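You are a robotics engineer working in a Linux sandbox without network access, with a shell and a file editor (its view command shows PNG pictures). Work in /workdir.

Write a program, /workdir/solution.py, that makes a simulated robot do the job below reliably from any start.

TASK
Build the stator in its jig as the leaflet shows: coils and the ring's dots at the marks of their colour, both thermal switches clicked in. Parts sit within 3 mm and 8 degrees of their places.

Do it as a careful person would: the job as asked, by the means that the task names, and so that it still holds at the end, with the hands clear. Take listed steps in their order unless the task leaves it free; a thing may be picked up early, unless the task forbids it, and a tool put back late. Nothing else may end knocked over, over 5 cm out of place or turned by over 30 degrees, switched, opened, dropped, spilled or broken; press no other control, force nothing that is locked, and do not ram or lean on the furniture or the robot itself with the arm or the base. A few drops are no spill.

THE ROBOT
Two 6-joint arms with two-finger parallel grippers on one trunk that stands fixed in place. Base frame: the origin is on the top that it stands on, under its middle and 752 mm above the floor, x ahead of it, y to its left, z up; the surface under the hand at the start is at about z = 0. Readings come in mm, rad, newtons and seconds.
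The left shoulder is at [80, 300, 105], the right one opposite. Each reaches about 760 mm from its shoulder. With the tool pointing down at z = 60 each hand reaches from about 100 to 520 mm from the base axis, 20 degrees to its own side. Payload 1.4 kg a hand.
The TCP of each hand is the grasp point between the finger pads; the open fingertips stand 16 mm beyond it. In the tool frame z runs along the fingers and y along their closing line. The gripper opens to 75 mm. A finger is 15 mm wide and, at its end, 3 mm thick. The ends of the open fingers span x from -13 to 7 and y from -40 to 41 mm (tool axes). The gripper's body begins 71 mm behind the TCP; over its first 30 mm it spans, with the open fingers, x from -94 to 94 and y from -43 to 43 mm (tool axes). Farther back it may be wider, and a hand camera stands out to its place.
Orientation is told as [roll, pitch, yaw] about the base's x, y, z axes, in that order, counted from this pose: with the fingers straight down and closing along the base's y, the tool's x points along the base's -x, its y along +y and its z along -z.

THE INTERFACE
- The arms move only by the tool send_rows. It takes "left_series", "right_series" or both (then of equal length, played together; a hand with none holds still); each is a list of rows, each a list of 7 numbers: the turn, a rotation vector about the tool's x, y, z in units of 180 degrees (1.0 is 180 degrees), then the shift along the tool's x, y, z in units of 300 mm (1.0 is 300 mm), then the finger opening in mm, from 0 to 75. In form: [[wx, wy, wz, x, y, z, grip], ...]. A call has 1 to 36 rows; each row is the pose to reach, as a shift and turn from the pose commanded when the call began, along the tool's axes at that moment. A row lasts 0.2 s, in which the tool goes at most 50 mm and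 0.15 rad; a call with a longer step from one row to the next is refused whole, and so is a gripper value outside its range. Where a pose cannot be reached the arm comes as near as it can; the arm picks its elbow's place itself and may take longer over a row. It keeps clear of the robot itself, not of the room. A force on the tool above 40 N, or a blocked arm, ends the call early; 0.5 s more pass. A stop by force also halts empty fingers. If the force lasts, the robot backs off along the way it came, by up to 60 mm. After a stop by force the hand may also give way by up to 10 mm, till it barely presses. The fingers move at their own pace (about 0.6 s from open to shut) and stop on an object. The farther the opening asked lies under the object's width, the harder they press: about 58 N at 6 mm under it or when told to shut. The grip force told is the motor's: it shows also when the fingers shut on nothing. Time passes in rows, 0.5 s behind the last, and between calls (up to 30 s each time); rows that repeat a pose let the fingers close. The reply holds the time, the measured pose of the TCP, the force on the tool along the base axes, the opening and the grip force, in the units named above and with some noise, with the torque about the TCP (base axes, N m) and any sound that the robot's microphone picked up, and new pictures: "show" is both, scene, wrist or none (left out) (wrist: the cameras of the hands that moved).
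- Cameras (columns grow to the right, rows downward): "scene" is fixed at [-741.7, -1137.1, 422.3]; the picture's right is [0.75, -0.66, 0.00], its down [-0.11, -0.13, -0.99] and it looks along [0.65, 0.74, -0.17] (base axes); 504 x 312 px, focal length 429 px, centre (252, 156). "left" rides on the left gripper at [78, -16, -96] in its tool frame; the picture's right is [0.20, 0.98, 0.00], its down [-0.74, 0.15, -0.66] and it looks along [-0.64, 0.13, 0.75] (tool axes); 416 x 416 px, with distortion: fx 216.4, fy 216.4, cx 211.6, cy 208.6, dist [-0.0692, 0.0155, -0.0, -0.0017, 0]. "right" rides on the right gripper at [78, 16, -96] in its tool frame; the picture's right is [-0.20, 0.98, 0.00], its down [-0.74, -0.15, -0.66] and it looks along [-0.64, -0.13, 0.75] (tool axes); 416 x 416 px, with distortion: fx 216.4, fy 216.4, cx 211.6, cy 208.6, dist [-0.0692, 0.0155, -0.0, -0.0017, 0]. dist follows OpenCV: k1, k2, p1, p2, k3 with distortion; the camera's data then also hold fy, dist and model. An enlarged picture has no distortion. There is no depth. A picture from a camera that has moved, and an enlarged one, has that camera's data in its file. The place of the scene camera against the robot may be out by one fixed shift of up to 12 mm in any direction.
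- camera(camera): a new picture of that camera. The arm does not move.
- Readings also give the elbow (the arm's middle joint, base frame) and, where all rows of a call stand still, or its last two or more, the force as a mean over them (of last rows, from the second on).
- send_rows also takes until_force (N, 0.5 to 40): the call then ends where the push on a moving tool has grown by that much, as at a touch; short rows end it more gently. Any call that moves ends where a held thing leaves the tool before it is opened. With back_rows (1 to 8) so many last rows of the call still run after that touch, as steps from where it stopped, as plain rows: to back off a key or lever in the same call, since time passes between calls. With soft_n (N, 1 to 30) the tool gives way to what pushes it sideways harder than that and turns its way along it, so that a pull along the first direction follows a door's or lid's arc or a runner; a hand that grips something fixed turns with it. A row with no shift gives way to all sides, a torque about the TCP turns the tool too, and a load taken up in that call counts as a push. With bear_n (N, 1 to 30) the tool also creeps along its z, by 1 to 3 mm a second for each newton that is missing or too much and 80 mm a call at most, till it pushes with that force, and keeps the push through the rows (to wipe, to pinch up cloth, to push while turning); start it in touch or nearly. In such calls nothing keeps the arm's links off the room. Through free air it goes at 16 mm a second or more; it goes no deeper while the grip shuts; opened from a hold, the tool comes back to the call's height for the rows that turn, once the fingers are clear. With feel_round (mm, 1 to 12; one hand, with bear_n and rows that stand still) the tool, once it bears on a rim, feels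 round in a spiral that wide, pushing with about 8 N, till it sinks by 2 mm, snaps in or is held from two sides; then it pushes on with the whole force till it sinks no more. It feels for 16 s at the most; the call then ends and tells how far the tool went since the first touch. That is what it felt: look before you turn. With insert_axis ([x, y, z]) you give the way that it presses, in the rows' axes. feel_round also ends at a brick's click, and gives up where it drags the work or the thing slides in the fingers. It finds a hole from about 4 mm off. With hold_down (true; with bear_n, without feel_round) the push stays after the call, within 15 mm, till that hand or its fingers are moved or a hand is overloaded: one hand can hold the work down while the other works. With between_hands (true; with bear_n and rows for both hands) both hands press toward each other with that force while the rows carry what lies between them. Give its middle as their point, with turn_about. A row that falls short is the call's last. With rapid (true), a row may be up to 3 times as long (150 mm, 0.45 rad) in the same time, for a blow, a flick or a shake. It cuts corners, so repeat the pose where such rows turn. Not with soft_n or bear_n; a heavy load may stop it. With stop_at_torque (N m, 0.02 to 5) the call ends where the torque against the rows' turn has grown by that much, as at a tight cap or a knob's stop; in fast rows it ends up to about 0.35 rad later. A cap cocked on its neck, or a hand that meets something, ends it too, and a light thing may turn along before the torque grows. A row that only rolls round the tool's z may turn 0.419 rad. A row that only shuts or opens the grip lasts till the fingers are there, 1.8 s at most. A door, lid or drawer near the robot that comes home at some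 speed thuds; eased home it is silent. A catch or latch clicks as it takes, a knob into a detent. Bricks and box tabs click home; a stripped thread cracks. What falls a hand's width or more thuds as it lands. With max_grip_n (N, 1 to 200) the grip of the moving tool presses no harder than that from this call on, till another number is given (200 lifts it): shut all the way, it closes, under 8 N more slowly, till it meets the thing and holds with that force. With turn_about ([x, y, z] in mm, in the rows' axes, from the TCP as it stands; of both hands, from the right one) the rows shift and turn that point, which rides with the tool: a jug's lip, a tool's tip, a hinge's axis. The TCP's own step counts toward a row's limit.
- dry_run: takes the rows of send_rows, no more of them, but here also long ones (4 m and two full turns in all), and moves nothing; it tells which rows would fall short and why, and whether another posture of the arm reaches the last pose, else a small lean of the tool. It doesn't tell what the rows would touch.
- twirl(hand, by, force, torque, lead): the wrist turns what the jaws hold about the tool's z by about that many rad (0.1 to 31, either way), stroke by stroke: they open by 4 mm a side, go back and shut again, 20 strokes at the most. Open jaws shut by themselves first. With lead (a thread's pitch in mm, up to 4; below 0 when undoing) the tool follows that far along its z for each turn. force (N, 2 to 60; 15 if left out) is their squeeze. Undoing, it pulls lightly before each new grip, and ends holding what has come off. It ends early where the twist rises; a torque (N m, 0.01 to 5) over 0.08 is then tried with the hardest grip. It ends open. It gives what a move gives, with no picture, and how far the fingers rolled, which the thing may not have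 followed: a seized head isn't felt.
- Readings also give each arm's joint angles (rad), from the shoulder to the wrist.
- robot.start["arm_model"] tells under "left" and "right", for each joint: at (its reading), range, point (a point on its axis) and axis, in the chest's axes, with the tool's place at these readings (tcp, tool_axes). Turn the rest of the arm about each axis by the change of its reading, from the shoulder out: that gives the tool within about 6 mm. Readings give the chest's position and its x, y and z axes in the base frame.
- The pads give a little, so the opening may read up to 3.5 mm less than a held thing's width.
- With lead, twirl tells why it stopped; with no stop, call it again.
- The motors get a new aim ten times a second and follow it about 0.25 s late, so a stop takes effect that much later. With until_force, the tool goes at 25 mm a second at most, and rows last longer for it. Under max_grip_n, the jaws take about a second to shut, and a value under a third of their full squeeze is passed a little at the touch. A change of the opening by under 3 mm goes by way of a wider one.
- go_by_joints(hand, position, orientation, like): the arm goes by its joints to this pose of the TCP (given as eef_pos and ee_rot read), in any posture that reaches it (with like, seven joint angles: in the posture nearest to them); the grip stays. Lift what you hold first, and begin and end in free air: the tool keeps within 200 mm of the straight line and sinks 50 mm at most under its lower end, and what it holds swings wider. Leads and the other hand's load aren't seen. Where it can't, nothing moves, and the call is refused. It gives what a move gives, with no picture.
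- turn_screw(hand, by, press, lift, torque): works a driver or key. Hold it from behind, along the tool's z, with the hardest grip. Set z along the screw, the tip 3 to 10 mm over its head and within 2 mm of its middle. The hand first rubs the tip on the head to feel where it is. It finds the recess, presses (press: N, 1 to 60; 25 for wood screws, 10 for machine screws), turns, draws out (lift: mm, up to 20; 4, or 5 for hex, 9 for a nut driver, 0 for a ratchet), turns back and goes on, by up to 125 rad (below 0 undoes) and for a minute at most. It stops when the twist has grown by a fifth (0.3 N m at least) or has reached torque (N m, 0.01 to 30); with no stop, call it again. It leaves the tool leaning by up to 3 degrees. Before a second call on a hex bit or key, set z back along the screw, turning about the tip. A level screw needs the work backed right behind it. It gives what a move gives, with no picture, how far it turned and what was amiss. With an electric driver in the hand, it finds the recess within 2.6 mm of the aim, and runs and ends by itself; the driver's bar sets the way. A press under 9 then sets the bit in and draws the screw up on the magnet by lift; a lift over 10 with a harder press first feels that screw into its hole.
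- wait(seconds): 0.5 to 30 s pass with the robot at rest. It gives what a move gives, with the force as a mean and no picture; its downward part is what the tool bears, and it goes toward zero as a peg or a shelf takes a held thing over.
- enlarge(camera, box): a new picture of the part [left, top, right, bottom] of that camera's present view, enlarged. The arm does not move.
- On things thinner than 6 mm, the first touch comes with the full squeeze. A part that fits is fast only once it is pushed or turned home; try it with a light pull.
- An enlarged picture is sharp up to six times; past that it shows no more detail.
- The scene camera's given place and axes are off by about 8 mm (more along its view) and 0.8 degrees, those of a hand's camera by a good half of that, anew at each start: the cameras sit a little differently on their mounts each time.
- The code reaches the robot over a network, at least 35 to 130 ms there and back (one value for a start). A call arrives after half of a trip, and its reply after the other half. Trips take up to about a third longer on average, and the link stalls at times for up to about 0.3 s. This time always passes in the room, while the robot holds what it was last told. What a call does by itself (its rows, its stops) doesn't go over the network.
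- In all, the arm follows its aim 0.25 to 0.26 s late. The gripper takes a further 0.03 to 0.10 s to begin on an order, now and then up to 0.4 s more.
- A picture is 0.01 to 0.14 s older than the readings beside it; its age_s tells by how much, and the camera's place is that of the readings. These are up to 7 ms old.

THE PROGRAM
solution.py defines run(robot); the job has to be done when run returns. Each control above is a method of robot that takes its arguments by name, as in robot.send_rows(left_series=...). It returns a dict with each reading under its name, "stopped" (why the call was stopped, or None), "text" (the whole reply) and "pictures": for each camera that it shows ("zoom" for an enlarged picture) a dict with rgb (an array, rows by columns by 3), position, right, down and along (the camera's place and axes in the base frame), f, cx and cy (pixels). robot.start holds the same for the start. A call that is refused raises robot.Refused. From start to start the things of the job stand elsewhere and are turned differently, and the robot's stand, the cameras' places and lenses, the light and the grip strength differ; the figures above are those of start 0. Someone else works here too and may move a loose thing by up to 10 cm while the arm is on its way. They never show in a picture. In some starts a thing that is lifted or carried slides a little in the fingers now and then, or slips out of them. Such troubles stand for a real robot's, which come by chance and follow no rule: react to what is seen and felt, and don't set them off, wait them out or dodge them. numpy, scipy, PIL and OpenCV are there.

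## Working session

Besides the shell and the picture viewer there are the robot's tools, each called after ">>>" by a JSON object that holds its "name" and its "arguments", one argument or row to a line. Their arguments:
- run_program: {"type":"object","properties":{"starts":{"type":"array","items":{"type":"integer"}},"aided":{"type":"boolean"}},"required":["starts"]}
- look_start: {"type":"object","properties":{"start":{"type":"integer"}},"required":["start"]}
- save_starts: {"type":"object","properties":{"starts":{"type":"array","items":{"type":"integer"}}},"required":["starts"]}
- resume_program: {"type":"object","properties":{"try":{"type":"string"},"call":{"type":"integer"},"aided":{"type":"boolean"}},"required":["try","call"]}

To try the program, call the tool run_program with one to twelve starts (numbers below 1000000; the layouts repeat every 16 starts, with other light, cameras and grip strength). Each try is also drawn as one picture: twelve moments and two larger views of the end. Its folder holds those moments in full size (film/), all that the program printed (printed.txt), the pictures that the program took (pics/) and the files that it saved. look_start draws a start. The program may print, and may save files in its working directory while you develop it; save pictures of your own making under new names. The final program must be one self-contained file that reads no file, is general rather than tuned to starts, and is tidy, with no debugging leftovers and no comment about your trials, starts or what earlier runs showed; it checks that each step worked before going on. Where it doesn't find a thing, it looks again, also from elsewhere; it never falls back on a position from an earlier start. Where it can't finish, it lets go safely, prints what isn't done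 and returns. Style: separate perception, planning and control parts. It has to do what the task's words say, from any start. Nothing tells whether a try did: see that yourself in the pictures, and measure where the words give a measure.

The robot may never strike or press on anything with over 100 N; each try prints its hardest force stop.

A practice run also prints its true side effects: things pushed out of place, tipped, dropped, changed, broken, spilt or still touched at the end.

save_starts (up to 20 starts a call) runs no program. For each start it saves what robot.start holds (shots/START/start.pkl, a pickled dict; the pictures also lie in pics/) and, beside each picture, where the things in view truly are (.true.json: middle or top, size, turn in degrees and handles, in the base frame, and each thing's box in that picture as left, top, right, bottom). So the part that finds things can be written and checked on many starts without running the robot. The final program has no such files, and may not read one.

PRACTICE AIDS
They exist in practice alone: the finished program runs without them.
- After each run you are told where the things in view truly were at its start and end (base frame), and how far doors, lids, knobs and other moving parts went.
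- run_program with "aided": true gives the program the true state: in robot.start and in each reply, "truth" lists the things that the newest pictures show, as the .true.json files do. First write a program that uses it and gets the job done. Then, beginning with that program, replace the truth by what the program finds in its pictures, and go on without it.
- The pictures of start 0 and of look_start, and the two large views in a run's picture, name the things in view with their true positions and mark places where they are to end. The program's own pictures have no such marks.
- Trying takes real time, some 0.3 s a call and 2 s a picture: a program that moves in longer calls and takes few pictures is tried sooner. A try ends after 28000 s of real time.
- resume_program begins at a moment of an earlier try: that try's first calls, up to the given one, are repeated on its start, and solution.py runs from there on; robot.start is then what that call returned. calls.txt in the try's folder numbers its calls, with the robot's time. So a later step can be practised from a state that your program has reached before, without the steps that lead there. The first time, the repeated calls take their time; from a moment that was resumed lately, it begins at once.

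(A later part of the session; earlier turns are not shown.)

```bash
cd /workdir && ls && wc -l src/*.py && cat mk.sh && cat dev/cfg.py && cat src/a_geometry.py src/b_shapes.py
```

```text
__pycache__
dev
mk.sh
mont.py
pics
runs
shots
solution.py
src
src_030
src_031
start0
    99 src/a_geometry.py
   206 src/b_shapes.py
   158 src/c_arm.py
   528 src/d_perception.py
   508 src/e_planning.py
   172 src/f_control.py
   629 src/g_job.py
  2300 total
#!/bin/sh
cd /workdir; cat src/[a-h]_*.py dev/rec.py dev/tail0.py "$@" > solution.py; python3 -m py_compile solution.py
SEED=0;SPAN=(0.2,1.15)
DROPS={11:dict(yoke=1,red=1,yellow=1,wedge=1,switch=1),12:dict(blue=1,wedge=2,ring=1,switch=1)}
"""Builds the stator in its jig: yoke, six coils, six wedges, link ring, two thermal switches.

Lengths are in mm, angles in rad, poses are 4 x 4 matrices. The world frame lies close to the
robot's base frame, with the bench top at z = 0. The file has these parts: geometry, shapes,
arm model, perception, planning, control, and the job itself.
"""
import contextlib
import functools
import itertools

import cv2
import numpy as np
from scipy.sparse.csgraph import dijkstra
from scipy.spatial import ConvexHull
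from scipy.spatial.transform import Rotation

# ======================================================================================
# Geometry
# ======================================================================================

X, Y, Z = np.eye(3)
DEG = np.pi / 180
DOWN = np.diag([-1.0, 1.0, -1.0])  # the tool's axes with the fingers straight down


def unit(v):
    return v / (np.linalg.norm(v, axis=-1, keepdims=True) + 1e-12)


def skew(a):
    return np.array([[0, -a[2], a[1]], [a[2], 0, -a[0]], [-a[1], a[0], 0]])


def spin(axis, angle):
    k = skew(axis)
    return np.eye(3) + np.sin(angle) * k + (1 - np.cos(angle)) * k @ k


def frame(rotation=np.eye(3), position=(0, 0, 0)):
    pose = np.eye(4)
    pose[:3, :3], pose[:3, 3] = rotation, position
    return pose


def shift(x=0.0, y=0.0, z=0.0):
    return frame(position=(x, y, z))


def turn(axis, angle, about=np.zeros(3)):
    rotation = spin(axis, angle)
    return frame(rotation, about - rotation @ about)


def inverse(pose):
    return frame(pose[:3, :3].T, -pose[:3, :3].T @ pose[:3, 3])


def apply(pose, points):
    return np.asarray(points) @ pose[:3, :3].T + pose[:3, 3]


def from_twist(twist):
    """Pose from a shift and a rotation vector."""
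    return frame(Rotation.from_rotvec(twist[3:]).as_matrix(), twist[:3])


def to_twist(pose):
    return np.r_[pose[:3, 3], Rotation.from_matrix(pose[:3, :3]).as_rotvec()]


def lever(pose, point):
    """Maps a small twist in the axes of a pose to the shift of a point and a turn, in world axes."""
    rotation = pose[:3, :3]
    return np.block([[rotation, -skew(point - pose[:3, 3]) @ rotation], [np.zeros((3, 3)), rotation]])


def heading(pose):
    return np.arctan2(pose[1, 0], pose[0, 0])


def apart(a, b):
    """Distance of two points seen from above."""
    return np.hypot(a[0] - b[0], a[1] - b[1])


def angle_between(a, b):
    return np.arccos(np.clip((np.sum(a[:3, :3] * b[:3, :3]) - 1) / 2, -1, 1))


def tipped(start, end):
    """The least rotation that takes one direction to another."""
    return Rotation.align_vectors([end], [start])[0].as_matrix()


def certainty(*spreads):
    """Information matrix of independent errors."""
    return np.diag(1 / np.square(np.array(spreads, float)))


# ======================================================================================
# Shapes: every thing is a set of painted convex solids
# ======================================================================================

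PAINTS = {  # usual colour, and how far its tint strays (see tint)
    'bench': ((146, 132, 108), (.025, .025, .25)), 'plate': ((48, 48, 48), (.04, .04, .25)),
    'red': ((161, 41, 43), (.2, .08, .25)), 'yellow': ((194, 157, 36), (.05, .22, .22)),
    'blue': ((40, 66, 145), (.14, .12, .25)), 'white': ((190, 184, 168), (.03, .035, .3)),
    'steel': ((72, 71, 66), (.04, .04, .45)), 'iron': ((64, 61, 57), (.05, .05, .4)),
    'copper': ((94, 41, 13), (.15, .2, .3)), 'brass': ((110, 85, 35), (.2, .3, .4)),
    'green': ((58, 119, 94), (.15, .06, .35)), 'black': ((42, 43, 43), (.06, .06, .4)),
    'orange': ((185, 88, 40), (.08, .1, .2)), 'tin': ((101, 91, 74), (.04, .04, .25)),
    'finger': ((66, 66, 68), (.04, .04, .3))}
PAINT_NAMES = list(PAINTS)
ALBEDO, STRAY = np.array(list(PAINTS.values()), np.float32).transpose(1, 0, 2)
CREASED = np.isin(PAINT_NAMES, ('red', 'yellow', 'blue', 'white', 'iron', 'black', 'orange'))  # their folds show
COLOURS = ('red', 'yellow', 'blue')
PLATE_TOP = 8.0
MARK_RADIUS = 72.0
FINGERTIP = 14.0  # from the TCP to the end of the fingers


class Body:
    """Solids given as (corners, paint, spacing of the edge samples or 0 for none)."""

    def __init__(self, solids):
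        self.corners = np.vstack([corners for corners, _, _ in solids])
        self.centre = (self.corners.min(0) + self.corners.max(0)) / 2
        self.radius = np.linalg.norm(self.corners - self.centre, axis=1).max()
        self.solids, samples, outline = [], [], [self.corners]
        for corners, paint, spacing in solids:
            planes = ConvexHull(corners).equations
            planes = planes[np.unique(planes.round(5) + 0.0, axis=0, return_index=True)[1]]
            middle = corners.mean(0)
            self.solids.append((planes, PAINT_NAMES.index(paint), middle,
                                np.linalg.norm(corners - middle, axis=1).max()))
            if spacing:
                samples += self._edge_samples(corners, planes, spacing)
            outline += [sample[0] for sample in self._edge_samples(corners, planes, 2 * spacing or self.radius / 12)]
        self.outline = np.unique(np.vstack(outline).round(), axis=0, return_index=True)[1]
        self.outline = np.vstack(outline)[self.outline]
        samples = np.array(samples).reshape(-1, 4, 3)
        self.points, self.tangents, self.faces = samples[:, 0], samples[:, 1], samples[:, 2:]

    @staticmethod
    def _edge_samples(corners, planes, spacing):
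        on = abs(corners @ planes[:, :3].T + planes[:, 3]) < 2e-3
        is_decal = np.ptp(corners[:, 2]) < 0.2
        samples = []
        for i, j in zip(*np.nonzero(np.triu(on.astype(int) @ on.T == 2, 1))):
            edge = corners[j] - corners[i]
            length = np.linalg.norm(edge)
            if length < 0.8 or is_decal and corners[i, 2] < corners[:, 2].max():
                continue
            count = max(1, round(length / spacing))
            samples += [[corners[i] + edge * (k + 0.5) / count, edge / length, *planes[on[i] & on[j], :3]]
                        for k in range(count)]
        return samples

    def clearance(self, points, limit):
        """Lower bound of the distance from the points to the body, at most the limit."""
        points = points[np.linalg.norm(points - self.centre, axis=1) < self.radius + limit]
        if not len(points):
            return limit
        return min(limit, *((points @ planes[:, :3].T + planes[:, 3]).max(1).min() for planes, *_ in self.solids))


def prism(outline, bottom, top):
    return np.array([[x, y, z] for z in (bottom, top) for x, y in outline], float)


def box(x0, x1, y0, y1, z0, z1):
    return prism([(x0, y0), (x1, y0), (x1, y1), (x0, y1)], z0, z1)


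def taper(x0, half0, x1, half1, z0, z1):
    return prism([(x0, -half0), (x1, -half1), (x1, half1), (x0, half0)], z0, z1)


def circle(radius, count, x=0.0):
    angles = np.arange(count) * 2 * np.pi / count
    return np.c_[x + radius * np.cos(angles), radius * np.sin(angles)]


def turned(corners, degrees):
    return corners @ spin(Z, degrees * DEG).T


@functools.cache
def jig_body(marks):
    """Origin on the plate's top; mark k lies at k * 60 degrees."""
    solids = [(box(-81.1, 81.1, -81.1, 81.1, -PLATE_TOP, 0), 'plate', 0),
              (np.vstack([prism(circle(18.5, 24), 0, 33), prism(circle(16.5, 24), 33, 35)[24:]]), 'steel', 0)]
    for k, colour in enumerate(marks):
        solids += [(turned(prism(circle(7.5, 20, MARK_RADIUS), 0, 0.05), 60 * k), colour, 3),
                   (turned(box(44.7, 50.9, -5, 5, 0, 9), 60 * k + 30), 'iron', 0)]
    block = np.vstack([box(51.5, 60, -17, 17, 0, 17.5), box(53.5, 58, -15, 15, 17.5, 19.5)[4:]])
    return Body(solids + [(turned(block, angle), 'white', 0) for angle in (60, 180, 300)])


def yoke_body():
    """A hexagonal ring with a dovetail slot in the middle of each side."""
    slope, corner = np.tan(30 * DEG), (55 * np.cos(30 * DEG), 27.5)
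    back = [(46, -46 * slope), (corner[0], -corner[1]), (51, -21.7), (51, 21.7), corner, (46, 46 * slope)]
    cheeks = [[(40, s * 4.6), (46, s * 6.75), (46, s * 46 * slope), (40, s * 40 * slope)] for s in (1, -1)]
    return Body([(turned(prism(outline, 0, 28), 60 * k), 'iron', 3) for k in range(6) for outline in [back] + cheeks])


def coil_body(colour):
    """Origin under the tab, x toward the dovetail."""
    winding = np.vstack([taper(-5.95, 9.27, 10.4, 18.22, 3.1, 42.9), taper(-5.95, 6.17, 10.4, 15.12, 0, 46)])
    return Body([(winding, 'copper', 2), (box(11, 11.2, -17.37, 17.37, 4, 42.2), colour, 4),
                 (taper(11.2, 3.9, 17.4, 6.23, 9.4, 37.1), 'iron', 1.5),
                 (taper(-8.97, 7.6, -5.95, 9.27, 9.4, 37.1), 'iron', 2),
                 (box(-8.96, 8.96, -5.96, 5.96, 44.8, 57.7), colour, 1), (box(-1, 6.95, -0.9, 0.9, 57.7, 63), 'brass', 1.5)])


@functools.cache
def ring_body(marks):
    outer, inner = circle(41, 24), circle(15, 24)
    solids = [(prism([inner[k], outer[k], outer[k - 1], inner[k - 1]], 11, 16), 'green', 5) for k in range(24)]
    solids += [(turned(piece, 60 * k + 30), 'green', 0) for k in range(6)
               for piece in (taper(13.5, 7.8, 37.5, 21.6, 6, 11), taper(13.5, 7.8, 16, 9.2, 0, 6))]
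    solids += [(turned(prism(circle(5.23, 16, 33), 16, 16.05), 60 * k), c, 2) for k, c in enumerate(marks)]
    walls = [box(20.6, 23.63, -11.4, 11.4, 16, 24), box(32.37, 35.4, -11.4, 11.4, 16, 24),
             box(23.63, 32.37, 8.38, 11.4, 16, 24), box(23.63, 32.37, -11.4, -8.38, 16, 24)]
    return Body(solids + [(turned(wall, angle), 'black', 2) for angle in (90, 270) for wall in walls])


def finger_body(side):
    levels = [(FINGERTIP, -4.6, 6.75, -0.15, 2.86), (-11.8, -28, 6.9, 0.65, 7.15), (-55, -64.5, 6.6, 3.1, 25.25)]
    rings = [[(x, side * y, z) for x in (x0, x1) for y in (y0, y1)] for z, x0, x1, y0, y1 in levels]
    return Body([(np.array(a + b), 'finger', spacing) for a, b, spacing in zip(rings, rings[1:], (1.5, 3))])


YOKE = yoke_body()
COILS = {colour: coil_body(colour) for colour in COLOURS}
WEDGE = Body([(np.vstack([box(-12.1, 12.1, -2.34, 2.34, 2, 57.4), box(-10.6, 10.6, -2.34, 2.34, 0, 2)[:4]]), 'white', 1)])
SWITCH = Body([(box(-7.9, 7.9, -3.95, 3.95, 0, 12.7), 'tin', 2.5), (box(-7.9, 7.9, -3.95, 3.95, 12.7, 23.2), 'orange', 1)])
RACK = Body([(box(-19.9, 19.9, -125, 125, 0, 3.3), 'plate', 5), (box(-18.7, 18.7, -105, 105, 3.3, 18.6), 'plate', 5)])
RACK_SLOTS = [shift(0, 36 * k - 90, 4) for k in range(6)]
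FINGERS = {side: finger_body(side) for side in (1, -1)}
PALM = Body([(box(-93, 7, -62, 62, -101, -55), 'finger', 0)])
CAMERA_ARM = [(5, -150), (5, -110), (87, -84), (105, -112), (85, -142)]
WRIST = Body([(np.array([(x, y, z) for x, z in CAMERA_ARM for y in (-42, 42)], float), 'finger', 0),
              (box(-90, 7, -45, 45, -250, -101), 'finger', 0)])
MAST = Body([(prism(circle(50, 12), 0, 77), 'steel', 0),
             (np.vstack([prism(circle(20, 8, 10), 77, 77), prism(circle(20, 8, -162), 500, 500)]), 'steel', 0)])
PARKED_ARM = Body([(box(-65, 65, -50, 50, 60, 440), 'finger', 0), (box(65, 290, -70, 70, 125, 470), 'finger', 0)])


def hand_scene(tool, opening):
    """The hand as (body, pose) pairs, fingers first."""
    return [(body, tool @ shift(y=side * opening / 2)) for side, body in FINGERS.items()] + [(PALM, tool)]


def hand_bulk(tool, opening):
    return hand_scene(tool, opening) + [(WRIST, tool)]


def gap(movers, others, limit):
    """Least distance between two lists of (body, pose) pairs, at most the limit."""
    for (a, pose_a), (b, pose_b) in itertools.product(movers, others):
        between = inverse(pose_b) @ pose_a
        if np.linalg.norm(apply(between, a.centre) - b.centre) < a.radius + b.radius + limit:
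            limit = b.clearance(apply(between, a.outline), limit)
            limit = a.clearance(apply(inverse(between), b.outline), limit)
    return limit


def lowest(scene):
    return min(apply(pose, body.corners)[:, 2].min() for body, pose in scene)


def highest(scene):
    return max(apply(pose, body.corners)[:, 2].max() for body, pose in scene)


def cast(scene, origin, rays):
    """Casts unit rays into a scene of (body, pose) pairs over the bench: range, paint, normal, index."""
    reach, paints = np.full(len(rays), 1e4), np.zeros(len(rays), int)
    normals, owners = np.tile(Z, (len(rays), 1)), np.full(len(rays), -1)

    def toward(directions, centre, radius):
        gap = centre @ centre - radius ** 2
        return directions @ centre > np.sqrt(gap) if gap > 0 else np.ones(len(directions), bool)

    for index, (body, pose) in enumerate(scene):
        start, local = (origin - pose[:3, 3]) @ pose[:3, :3], rays @ pose[:3, :3]
        near = np.nonzero(toward(local, body.centre - start, body.radius))[0]
        local = local[near]
        for planes, paint, middle, radius in body.solids if len(near) else ():
            aimed = toward(local, middle - start, radius)
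            if not aimed.any():
                continue
            slopes = local[aimed] @ planes[:, :3].T + 1e-12
            ranges = -(planes[:, :3] @ start + planes[:, 3]) / slopes
            entries = np.where(slopes < 0, ranges, -1e9)
            entry, chosen = entries.max(1), near[aimed]
            hit = (entry < np.where(slopes > 0, ranges, 1e9).min(1)) & (entry > 0) & (entry < reach[chosen])
            chosen = chosen[hit]
            reach[chosen], paints[chosen], owners[chosen] = entry[hit], paint, index
            normals[chosen] = planes[entries[hit].argmax(1), :3] @ pose[:3, :3].T
    return reach, paints, normals, owners
```

```bash
cd /workdir && cat src/c_arm.py
```

```text
# ======================================================================================
# Arm model: nominal kinematics, and the true arm as calibrated against the jig
# ======================================================================================

SIDES = {'left': 1.0, 'right': -1.0}
JOINT_LOW = np.array([-2.583, -1.535, 0.035, -1.535, 0.035, -2.059])
JOINT_HIGH = np.array([3.019, 2.059, 3.054, 1.535, 3.106, 2.059])
JOINT_REFERENCE = np.array([0, 0, 1, 1, 1, 0]) * np.pi / 2


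def shoulder(side):
    return np.array([60, 300 * SIDES[side], 105.0])


def chain(side, joints):
    """Nominal tool pose, and a point on each joint's axis and its direction."""
    sign, y = SIDES[side], 300 * SIDES[side]
    points = np.array([[60, y, 64], [80, y, 105], [80, y, 369], [325, y, 429], [325, y, 355], [325, y, 319.7]])
    axes = np.array([-sign * Z, Y, Y, Y, sign * X, sign * Z])
    motion = np.eye(4)
    for k, angle in enumerate(joints - JOINT_REFERENCE):
        step = turn(axes[k], angle, points[k])
        points[k], axes[k] = apply(motion, points[k]), motion[:3, :3] @ axes[k]
        motion = motion @ step
    return motion @ frame(DOWN, (281, y, 188.75)), points, axes


def forward(side, joints):
    return chain(side, joints)[0]


def backward(side, tool):
    """Nominal joint angles for a tool pose, or None beyond the reach."""
    sign = SIDES[side]
    wrist = apply(tool, (-44, 0, -166.25)) - shoulder(side)
    bearing = np.arctan2(wrist[1], wrist[0])
    local = spin(Z, -bearing) @ tool[:3, :3]
    sway, pitch = np.arcsin(np.clip(local[1, 2], -1, 1)), np.arctan2(-local[0, 2], -local[2, 2])
    across = (spin(Y, pitch) @ spin(X, sway)).T @ local[:, 0]
    out, up = np.hypot(wrist[0], wrist[1]) - 20 + 74 * np.sin(pitch), wrist[2] + 74 * np.cos(pitch)
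    upper, fore, span = 264.0, np.hypot(245, 60), np.hypot(out, up)
    if span > upper + fore - 1:
        return None
    bend = np.arccos(np.clip((span ** 2 - upper ** 2 - fore ** 2) / (2 * upper * fore), -1, 1))
    lift = np.arctan2(out, up) - np.arctan2(fore * np.sin(bend), upper + fore * np.cos(bend))
    elbow = bend + np.arctan2(60, 245)
    return np.array([(-sign * bearing - JOINT_LOW[0]) % (2 * np.pi) + JOINT_LOW[0], lift, elbow,
                     pitch + np.pi - lift - elbow, np.pi / 2 + sign * sway, sign * np.arctan2(-across[1], -across[0])])


def room(joints):
    """Distance to the nearest joint limit."""
    return -1.0 if joints is None else min((joints - JOINT_LOW).min(), (JOINT_HIGH - joints).min())


def self_gap(joints, opening):
    """How far hand and forearm, taken as balls, are from where the robot stops them short of its own body."""
    def from_rod(a, b):
        share = np.clip((centres - a) @ (b - a) / np.sum((b - a) ** 2), 0, 1)
        return np.linalg.norm(centres - a - share[:, None] * (b - a), axis=1) - radii

    tool, points, _ = chain('left', joints)  # the right arm is its mirror image
    balls = np.array([[0, opening / 2, -2, 25], [0, -opening / 2, -2, 25], [-6, 49, -62, 33], [-3, -50, -63, 30],
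                      [83, -19, -120, 30], [-45, 0, -74, 77], [-54, 0, -180, 48]])
    centres = np.vstack([apply(tool, balls[:, :3]), np.linspace(points[3], points[2], 6)])
    radii = np.r_[balls[:, 3], np.full(6, 54)]
    from_base = np.maximum(abs(abs(centres - (60, 0, 0)) - (0, 300, 0)) - (23, 89, 58), 0)
    return min((np.linalg.norm(from_base, axis=1) - radii).min(), from_rod(points[1], points[2])[:len(balls)].min() - 31,
               from_rod(np.zeros(3), 40 * Z).min() - 46, from_rod(42 * X, 500 * Z - 162 * X).min() - 17,
               from_rod(shoulder('right'), shoulder('right') + (-15, 5, 265)).min() - 40)


def gravity_torques(side, joints):
    tool, points, axes = chain(side, joints)
    centres = np.array([(points[1] + points[2]) / 2, (points[2] + points[3]) / 2, points[3], apply(tool, (-40, 0, -110))])
    weights = 9.81e-3 * np.array([1.47, 0.98, 0.8, 0.9]) * (np.array([1, 2, 3, 5]) >= np.arange(6)[:, None])
    moments = weights @ centres - weights.sum(1)[:, None] * points
    return (np.cross(moments, -Z) * axes).sum(1)


class ArmModel:
    """Where the camera and the fingers truly are at given joint readings.

    Five groups of six errors: base pose, joint zeros, sag per N m, play, and camera mount.
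    """
    EXPECTED = np.r_[0, 0, 0, 0, -0.9 * DEG, np.zeros(7), np.array([0, .045, .07, .33, .85, 0, -.175, -.03, -.012, -.02, -.06, -.05]) * DEG,
                     np.zeros(6)]
    SPREAD = np.r_[3, 3, 3, .015, .015, 1e-4, np.full(6, 0.04),
                   np.array([1e-3, .02, .03, .12, .2, .03, .025, .02, .01, .01, .02, .02]) * DEG, 1, 1, 1.5, .005, .005, .005]

    def __init__(self, side, nominal_mount):
        self.side, self.nominal_mount = side, nominal_mount
        self.mount = nominal_mount  # the camera in the frame of the fingers
        self.errors = self.EXPECTED.copy()

    def _base(self):
        pivot = shift(*shoulder(self.side))
        return pivot @ from_twist(self.errors[:6]) @ inverse(pivot)

    def _loads(self, joints, lead):
        return np.array([np.ones(6), gravity_torques(self.side, joints), np.tanh(400 * lead) * np.ones(6)])

    def _bend(self, joints, lead):
        return (self.errors[6:24].reshape(3, 6) * self._loads(joints, lead)).sum(0)

    def camera(self, joints, lead=0.0):
        """lead: how far the joints' commands lie ahead of their readings."""
        flange = self._base() @ forward(self.side, joints + self._bend(joints, lead))
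        return flange @ self.mount @ from_twist(self.errors[24:])

    def tool(self, joints, lead=0.0):
        return self.camera(joints, lead) @ inverse(self.mount)

    def joints(self, tool):
        """Joint readings that put the fingers at a true pose, or None beyond the reach."""
        flange = tool @ self.mount @ inverse(self.mount @ from_twist(self.errors[24:]))
        joints = backward(self.side, inverse(self._base()) @ flange)
        return None if joints is None else joints - self._bend(joints, 0.0)

    def sensitivity(self, joints, lead, point):
        """How a point that rides with the camera shifts and turns with each error."""
        base = self._base()
        _, points, axes = chain(self.side, joints + self._bend(joints, lead))
        points, axes = apply(base, points), axes @ base[:3, :3].T
        by_joint = np.c_[np.cross(axes, point - points), axes].T
        return np.hstack([lever(base @ shift(*shoulder(self.side)), point),
                          *(by_joint * load for load in self._loads(joints, lead)),
                          lever(self.camera(joints, lead), point)])


def calibrate(models, sightings, jig):
    """Fits both arms' errors and the jig's place to sightings of the jig; returns its pose.

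    A sighting is (side, joints, lead, jig pose in the camera's frame, information of that pose).
    """
    size = len(ArmModel.EXPECTED)
    columns = {side: slice(3 + k * size, 3 + (k + 1) * size) for k, side in enumerate(models)}
    prior = certainty(1e3, 1e3, 10, *np.tile(ArmModel.SPREAD, len(models)))
    for _ in range(4):
        normal = prior.copy()
        pull = prior @ np.r_[0, 0, 0, np.concatenate([model.EXPECTED - model.errors for model in models.values()])]
        for side, joints, lead, in_camera, information in sightings:
            seen = models[side].camera(joints, lead) @ in_camera
            misfit = to_twist(inverse(jig) @ seen)
            slope = np.zeros((6, len(pull)))
            slope[[0, 1, 5], [0, 1, 2]] = -1
            slope[:, columns[side]] = lever(jig, jig[:3, 3]).T @ models[side].sensitivity(joints, lead, seen[:3, 3])
            weight = np.linalg.inv(np.linalg.inv(information) + np.diag(np.square([.25, .25, .2, .0012, .0012, .001])))
            weight /= np.sqrt(1 + misfit @ weight @ misfit / 20)
            normal += slope.T @ weight @ slope
            pull -= slope.T @ weight @ misfit
        step = np.linalg.solve(normal, pull)
        jig = jig @ shift(step[0], step[1]) @ turn(Z, step[2])
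        for side, model in models.items():
            model.errors += step[columns[side]]
    return jig
```

```bash
cd /workdir && sed -n 1,300p src/d_perception.py
```

```text
# ======================================================================================
# Perception
# ======================================================================================

class Picture:
    """A white-balanced picture with the true pose of its camera."""

    def __init__(self, data, pose, balance):
        self.rgb = data['rgb'].astype(np.float32) * np.float32(balance)
        self.pose, self.eye = pose, pose[:3, 3]
        self.f, self.middle = data['f'], np.array([data['cx'], data['cy']]) - 0.5
        self.distortion = np.array(data.get('dist', np.zeros(5)), float)
        self.size = np.array(self.rgb.shape[1::-1])

    def project(self, points):
        """Pixels of world points; points behind or far beside the camera land far outside."""
        local = apply(inverse(self.pose), points)
        ahead = np.hypot(local[..., 0], local[..., 1]) < 1.7 * local[..., 2]
        x, y = (local[..., k] / np.where(ahead, local[..., 2], 1e9) for k in (0, 1))
        k1, k2, p1, p2, k3 = self.distortion
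        r2 = x * x + y * y
        gain = 1 + r2 * (k1 + r2 * (k2 + r2 * k3))
        bent = np.stack([x * gain + 2 * p1 * x * y + p2 * (r2 + 2 * x * x),
                         y * gain + p1 * (r2 + 2 * y * y) + 2 * p2 * x * y], -1)
        return np.where(ahead[..., None], bent * self.f + self.middle, -1e4)

    def inside(self, pixels, margin=0.0):
        return ((pixels >= margin) & (pixels <= self.size - 1 - margin)).all(-1)

    def rays(self, pixels):
        flat = (np.asarray(pixels, float).reshape(-1, 1, 2) - self.middle) / self.f
        flat = cv2.undistortPointsIter(flat, np.eye(3), self.distortion, None, None, (3, 20, 1e-6))[:, 0]
        return unit(np.c_[flat, np.ones(len(flat))]) @ self.pose[:3, :3].T

    def on_level(self, pixels, height):
        rays = self.rays(pixels)
        return self.eye + rays * ((height - self.eye[2]) / np.minimum(rays[:, 2:], -1e-3))

    def scale(self, point):
        """Pixels per mm at a point."""
        return self.f / max(20.0, (point - self.eye) @ self.pose[:3, 2])

    def sample(self, pixels):
        pixels = pixels.astype(np.float32)
        return cv2.remap(self.rgb, pixels[..., 0], pixels[..., 1], cv2.INTER_LINEAR, borderMode=cv2.BORDER_REPLICATE)


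def camera_reading(data):
    left, _, right = np.linalg.svd(np.array([data['right'], data['down'], data['along']]).T)
    return frame(left @ right, data['position'])


def white_balance(pictures):
    """Channel gains that give the bench, which fills most of the upper part of a view, its usual colour."""
    pixels = np.vstack([data['rgb'][:170:4, ::4].reshape(-1, 3) for data in pictures]).astype(float)
    bench = np.median(pixels, axis=0)
    for _ in range(3):
        bench = np.median(pixels[abs(np.log((pixels + 5) / (bench + 5))).max(1) < 0.35], axis=0)
    return ALBEDO[0] / bench


def colour_masks(rgb):
    hue, saturation, value = cv2.split(cv2.cvtColor(rgb, cv2.COLOR_RGB2HSV))
    vivid = (saturation > 0.52) & (value > 50)
    return {'red': vivid & ((hue < 8) | (hue > 335)), 'orange': vivid & (hue >= 8) & (hue < 30) & (value > 95),
            'yellow': vivid & (hue > 36) & (hue < 64) & (saturation > 0.6), 'blue': vivid & (hue > 214) & (hue < 250),
            'green': (saturation > 0.3) & (value > 45) & (hue > 125) & (hue < 178),
            'dark': (value < 72) & (saturation < 0.35) | (value < 140) & (saturation < 0.19),
            'white': (value > 150) & (saturation < 0.18), 'pale': (value > 115) & (saturation < 0.18),
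            'bench': (value > 85) & (value < 215) & (saturation > 0.19) & (saturation < 0.4) & (hue > 20) & (hue < 60)}


def blobs(picture, mask, height, least, most, known=()):
    """Pixel and place of each patch of a mask whose area (mm^2) lies within the bounds.

    A patch is taken to lie at some height above the bench, or above the known thing that it shows on.
    """
    _, _, stats, centres = cv2.connectedComponentsWithStats(mask.astype(np.uint8))
    found = []
    for count, pixel in zip(stats[1:, cv2.CC_STAT_AREA], centres[1:]):
        if count >= 10:
            sight = picture.rays(pixel)[0]
            ground = picture.eye[2] + cast(known, picture.eye, sight[None])[0][0] * sight[2]
            point = picture.on_level(pixel, max(height, ground + height / 2 if ground < 90 else 0))[0]
            if sight[2] < -0.35 and least < count / picture.scale(point) ** 2 * (sight @ picture.pose[:3, 2]) < most:
                found.append((pixel, point))
    return found


# ---- Fitting a body's edges to a picture ----

def visible_edges(picture, scene, count):
    """Edge samples of the first bodies of a scene that show with contrast: point, pixel, normal, step in colour."""
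    samples = []
    for body, pose in scene[:count]:
        facing = np.einsum('nij,nj->ni', body.faces, body.points - apply(inverse(pose), picture.eye)).min(1) < 0
        samples.append(np.stack([apply(pose, body.points), body.tangents @ pose[:3, :3].T])[:, facing])
    samples = np.concatenate(samples, axis=1)
    points, tangents = samples[:, picture.inside(picture.project(samples[0]), 4)]
    sights = unit(points - picture.eye)
    across = np.cross(sights, tangents)
    aside = unit(across) / picture.f
    reach, paints, normals, _ = cast(scene, picture.eye, np.vstack([sights, unit(sights + aside), unit(sights - aside)]))
    (_, one, other), (_, face, next_face) = np.split(paints, 3), np.split(normals, 3)
    steps = ALBEDO[one] - ALBEDO[other]
    faint = np.linalg.norm(steps, axis=1) < 45  # which side is brighter then depends on the light
    steps[faint] = ALBEDO[one[faint]]
    keep = ((reach[:len(points)] > np.linalg.norm(points - picture.eye, axis=1) - 0.3) & (np.linalg.norm(across, axis=1) > 0.25)
            & ((one != other) | CREASED[one] & ((face * next_face).sum(1) < 0.5)))
    points, pixels = points[keep], picture.project(points[keep])
    along = picture.project(points + 0.1 * tangents[keep]) - pixels
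    normals = unit(along[:, ::-1] * (1, -1))
    normals *= np.sign(((picture.project(points + 0.1 * across[keep]) - pixels) * normals).sum(1))[:, None]
    return points, pixels, normals, steps[keep], faint[keep]


def edge_profiles(picture, pixels, normals, steps, faint, span):
    """Offsets along the normals within a span of pixels; at each, the strength of the expected step in colour and its likeness."""
    offsets = np.arange(-np.ceil(2 * span) - 6, np.ceil(2 * span) + 7) / 2
    line = pixels[:, None] + normals[:, None] * offsets[:, None]
    profile = sum(picture.sample(line + side * normals[:, None, ::-1] * (1, -1)) for side in (-1, 0, 1)) / 3
    taps = np.arange(-4, 5)
    kernel = taps * np.exp(-taps ** 2 / 5.0)
    slope = np.lib.stride_tricks.sliding_window_view(profile, 9, axis=1) @ (2 * kernel / abs(kernel).sum())
    strength = np.einsum('nsc,nc->ns', slope, unit(steps))
    strength[faint] = abs(strength[faint])
    return offsets[4:-4], strength, strength / (np.linalg.norm(slope, axis=2) + 1e-6)


def seek_edges(picture, pixels, normals, steps, faint, span):
    """Offset along each normal, within a span of pixels, of the expected step in colour, and its strength."""
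    offsets, strength, likeness = edge_profiles(picture, pixels, normals, steps, faint, span)
    offsets, likeness = offsets[1:-1], likeness[:, 1:-1]
    before, here, after = strength[:, :-2], strength[:, 1:-1], strength[:, 2:]
    merit = ((here >= before) & (here > after) & (likeness > 0.5)) * here * likeness * np.exp(-0.75 * (offsets / span) ** 2)
    best = np.arange(len(pixels)), merit.argmax(1)
    finer = (before[best] - after[best]) / np.minimum(before[best] - 2 * here[best] + after[best], -1e-6)
    return offsets[best[1]] + np.clip(finer / 4, -0.5, 0.5), np.where(merit[best] > 0, here[best], 0)


def edge_slopes(picture, origin, points, pixels, normals):
    """How far each edge sample moves along its normal (pixels) with a twist in the axes of an origin."""
    slope = np.stack([((picture.project(points + 0.01 * axis) - pixels) * normals).sum(1) / 0.01 for axis in origin[:3, :3].T], 1)
    return np.c_[slope, np.cross(apply(inverse(origin), points), slope)]


def fit_edges(views, prior, spans, twist=np.zeros(6)):
    """Finds the small motion that lays bodies onto their edges in the pictures.

    A view is (picture, origin, moving bodies posed in that origin, other bodies). From a first twist on, each
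    pass searches one span (mm). Returns the motion in the origin's axes, its information and the share of edges met.
    """
    information, share = prior, 0.0
    for span in spans:
        rows = []
        for picture, origin, movers, others in views:
            origin = origin @ from_twist(twist)
            scene = [(body, origin @ pose) for body, pose in movers] + others
            points, pixels, normals, steps, faint = visible_edges(picture, scene, len(movers))
            if len(points) < 5:
                continue
            scale = picture.scale(points.mean(0))
            width = max(1.5, span * scale)
            offset, strength = seek_edges(picture, pixels, normals, steps, faint, width)
            rows.append(np.c_[edge_slopes(picture, origin, points, pixels, normals), offset, strength,
                              np.where(faint, 0.3, 1), np.tile((width, np.hypot(0.3, 0.07 * scale)), (len(points), 1))])
        if not rows:
            return np.eye(4), prior, 0.0
        rows = np.vstack(rows)
        slopes, (offsets, strengths, worth, widths, slack) = rows[:, :6], rows[:, 6:].T
        trust = worth * np.minimum(strengths / 12, 1) / slack ** 2 * min(1.0, 80 * len(views) / worth.sum())
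        step = np.zeros(6)
        for divisor in (2, 3, 4, 5, 5):
            weights = trust / (1 + ((offsets - slopes @ step) * divisor / widths) ** 2) * np.minimum(1, 3 / widths)
            information = prior + (slopes.T * weights) @ slopes
            step = np.linalg.solve(information, (slopes.T * weights) @ offsets - prior @ twist)
        twist = to_twist(from_twist(twist) @ from_twist(step))
        share = np.average((strengths > 2.5) & (abs(offsets - slopes @ step) < 3 * slack), weights=worth)
    return from_twist(twist), information, share


def edge_merits(view, twists):
    """For each edge sample of a view and each of some twists: how far it moves (mm), and how clear an edge it meets.

    Also returns what each sample counts for.
    """
    picture, origin, movers, others = view
    points, pixels, normals, steps, faint = visible_edges(picture, [(body, origin @ pose) for body, pose in movers] + others, len(movers))
    if len(points) < 5:
        return np.zeros((1, len(twists))), np.zeros((1, len(twists))), np.ones(1)
    moves, scale = edge_slopes(picture, origin, points, pixels, normals) @ twists.T, picture.scale(points.mean(0))
    offsets, strength, likeness = edge_profiles(picture, pixels, normals, steps, faint, min(abs(moves).max(), 20 * scale) + 1)
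    merit = np.float32(np.tanh(np.maximum(strength, 0) / 20) * likeness ** 2)
    merit = sum(share * cv2.dilate(merit, np.ones((1, 2 * int(2 * slack * scale) + 1))) for share, slack in ((0.6, 0.7), (0.4, 0.3)))
    index = np.clip(2 * (moves - offsets[0]) + 0.5, 0, len(offsets) - 1).astype(int)
    return moves / scale, np.take_along_axis(merit, index, 1), np.where(faint, 0.3, 1)


def search_edges(view, twists, prior, shyness=0.008):
    """Like fit_edges for one view, but tries each of some twists first."""
    moves, merits, worth = edge_merits(view, twists)
    merits, results = worth @ merits, [(np.eye(4), prior, 0.0)]
    while len(results) < 5 and merits.any():
        best = merits.argmax()
        results.append(fit_edges([view], prior, (1.5, 1, 0.7, 0.6), twists[best]))
        merits[abs(moves - moves[:, [best]]).mean(0) < 0.7] = 0
    return max(results, key=lambda entry: entry[2] - shyness * np.sqrt(to_twist(entry[0]) @ prior @ to_twist(entry[0])))


def find_slip(view, may_have_turned):
    """How a held body has moved between the pads: hardly at all, unless a slide or a turn explains the picture clearly better."""
    twists = twist_grid(np.arange(-6, 6.1, 0.5), 0, np.arange(-6, 8.1, 0.5), 0, np.arange(-12, 12.1) * DEG, 0)
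    slides, rises, turns = np.hypot(twists[:, 0], twists[:, 2]), twists[:, :3] @ view[1][2, :3], abs(twists[:, 4])
    moves, merits, worth = edge_merits(view, twists)
    weights = worth * (np.ptp(moves[:, turns == 0], axis=1) > 5)
    merits = weights @ merits / (weights.sum() + 1)
    tolls = 0.15 * (slides > 0) + 0.01 * slides + 0.02 * np.maximum(rises, 0) + (0.1 if may_have_turned else 0.3) * (turns > 0) + 0.3 * turns
    best = (merits - tolls).argmax()
    print('   slips', weights.sum(), '%.2f %.2f' % (merits[tolls == 0][0], merits[best]), twists[best][[0, 2, 4]] * (1, 1, 57.3), 'SLID' * bool(tolls[best]))  #dbg
    along, about = 2 if tolls[best] else 0.2, 0.04 if turns[best] else 0.001
    motion, _, share = fit_edges([view], certainty(along, .15, along, .002, about, .002), (1.2, 0.8, 0.6, 0.6), twists[best])
    print('   fit', round(share, 2), tw(motion))  #dbg
    return motion if share > 0.5 else np.eye(4)


def twist_grid(*ranges):
    return np.array(list(itertools.product(*map(np.atleast_1d, ranges))), float)


# ---- Matching a body's colours to a picture ----

def tint(rgb):
    """Red against green, blue against green, and brightness, each as a logarithm."""
    level = np.log(rgb + 20)
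    return np.stack([level[..., 0] - level[..., 1], level[..., 2] - level[..., 1], level.mean(-1)], -1)


def paint_evidence(tints, paint, behind):
    """How much better a paint explains each pixel than the paint that would else show there, from -1 to 1."""
    def likeness(k):
        return np.exp(-np.square((tints - tint(ALBEDO[k])) / STRAY[k]).sum(-1) / 8)
    return likeness(paint) - likeness(behind)


def match_poses(picture, bodies, poses, point, span, others):
    """Slides each pose of some bodies over the picture, up to a span (mm) round a point.

    Returns (merit, pose) pairs, the best first; the poses keep their height.
    """
    centre = np.mean([apply(pose, body.centre) for body, pose in bodies], axis=0)
    radius = max(np.linalg.norm(apply(pose, body.centre) - centre) + body.radius for body, pose in bodies)
    cell = min(radius / 20, 2.5)
    half, extra = int(radius / cell) + 2, int(span / cell) + 1
    sight = unit(point - picture.eye)
    right = unit(np.cross(picture.pose[:3, 1], sight))
    steps = np.arange(-half - extra, half + extra + 1) * cell
    grid = point + steps[None, :, None] * right + steps[:, None, None] * np.cross(sight, right)
    pixels, rays = picture.project(grid), unit(grid - picture.eye)
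    reach, behind = (found.reshape(grid.shape[:2]) for found in cast(others, picture.eye, rays.reshape(-1, 3))[:2])
    free, tints = (reach > np.linalg.norm(point - picture.eye) - 10) & picture.inside(pixels), tint(picture.sample(pixels))
    evidence = {paint: np.float32(paint_evidence(tints, paint, behind) - 0.1) * free
                for paint in {paint for body, _ in bodies for _, paint, *_ in body.solids}}
    inner, found = rays[extra:-extra, extra:-extra], []
    for pose in poses:
        middle = apply(pose, centre)
        pose = shift(*(point + sight * (middle[2] - point[2]) / sight[2] - middle)) @ pose
        paints = cast([(body, pose @ own) for body, own in bodies], picture.eye, inner.reshape(-1, 3))[1]
        paints = paints.reshape(inner.shape[:2])
        merit = sum(cv2.matchTemplate(evidence[paint], np.float32(paints == paint), cv2.TM_CCORR) for paint in evidence)
        row, column = np.unravel_index(merit.argmax(), merit.shape)
        ray = rays[row + half, column + half]
        place = picture.eye + ray * (middle[2] - picture.eye[2]) / min(ray[2], -0.05)
        found.append((merit[row, column], shift(*(place - apply(pose, centre))) @ pose))
    return sorted(found, key=lambda entry: -entry[0])


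def best_distinct(matches, count, angle=14 * DEG):
    """The first few poses of some matches that differ in their turn."""
    poses = []
    for _, pose in matches:
        if len(poses) < count and all(angle_between(pose, other) > angle for other in poses):
            poses.append(pose)
    return poses


def colour_agreement(picture, bodies, others):
    """How well the bodies' paints show where they should (up to 1), and the share of them that is in sight."""
    corners = np.vstack([apply(pose, body.corners) for body, pose in bodies])
    centre = corners.mean(0)
    sight = unit(centre - picture.eye)
    right = unit(np.cross(picture.pose[:3, 1], sight))
    steps = np.linspace(-1, 1, 40) * np.linalg.norm(corners - centre, axis=1).max()
    grid = (centre + steps[None, :, None] * right + steps[:, None, None] * np.cross(sight, right)).reshape(-1, 3)
    rays, pixels = unit(grid - picture.eye), picture.project(grid)
    reach, paints, _, owners = cast(bodies, picture.eye, rays)
    beyond, behind, _, _ = cast(others, picture.eye, rays)
    shown = (owners >= 0) & picture.inside(pixels) & (reach <= beyond)
    if shown.sum() < 10:
        return 0.0, 0.0
    evidence = paint_evidence(tint(picture.sample(pixels[None, shown])[0]), paints[shown], behind[shown])
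```

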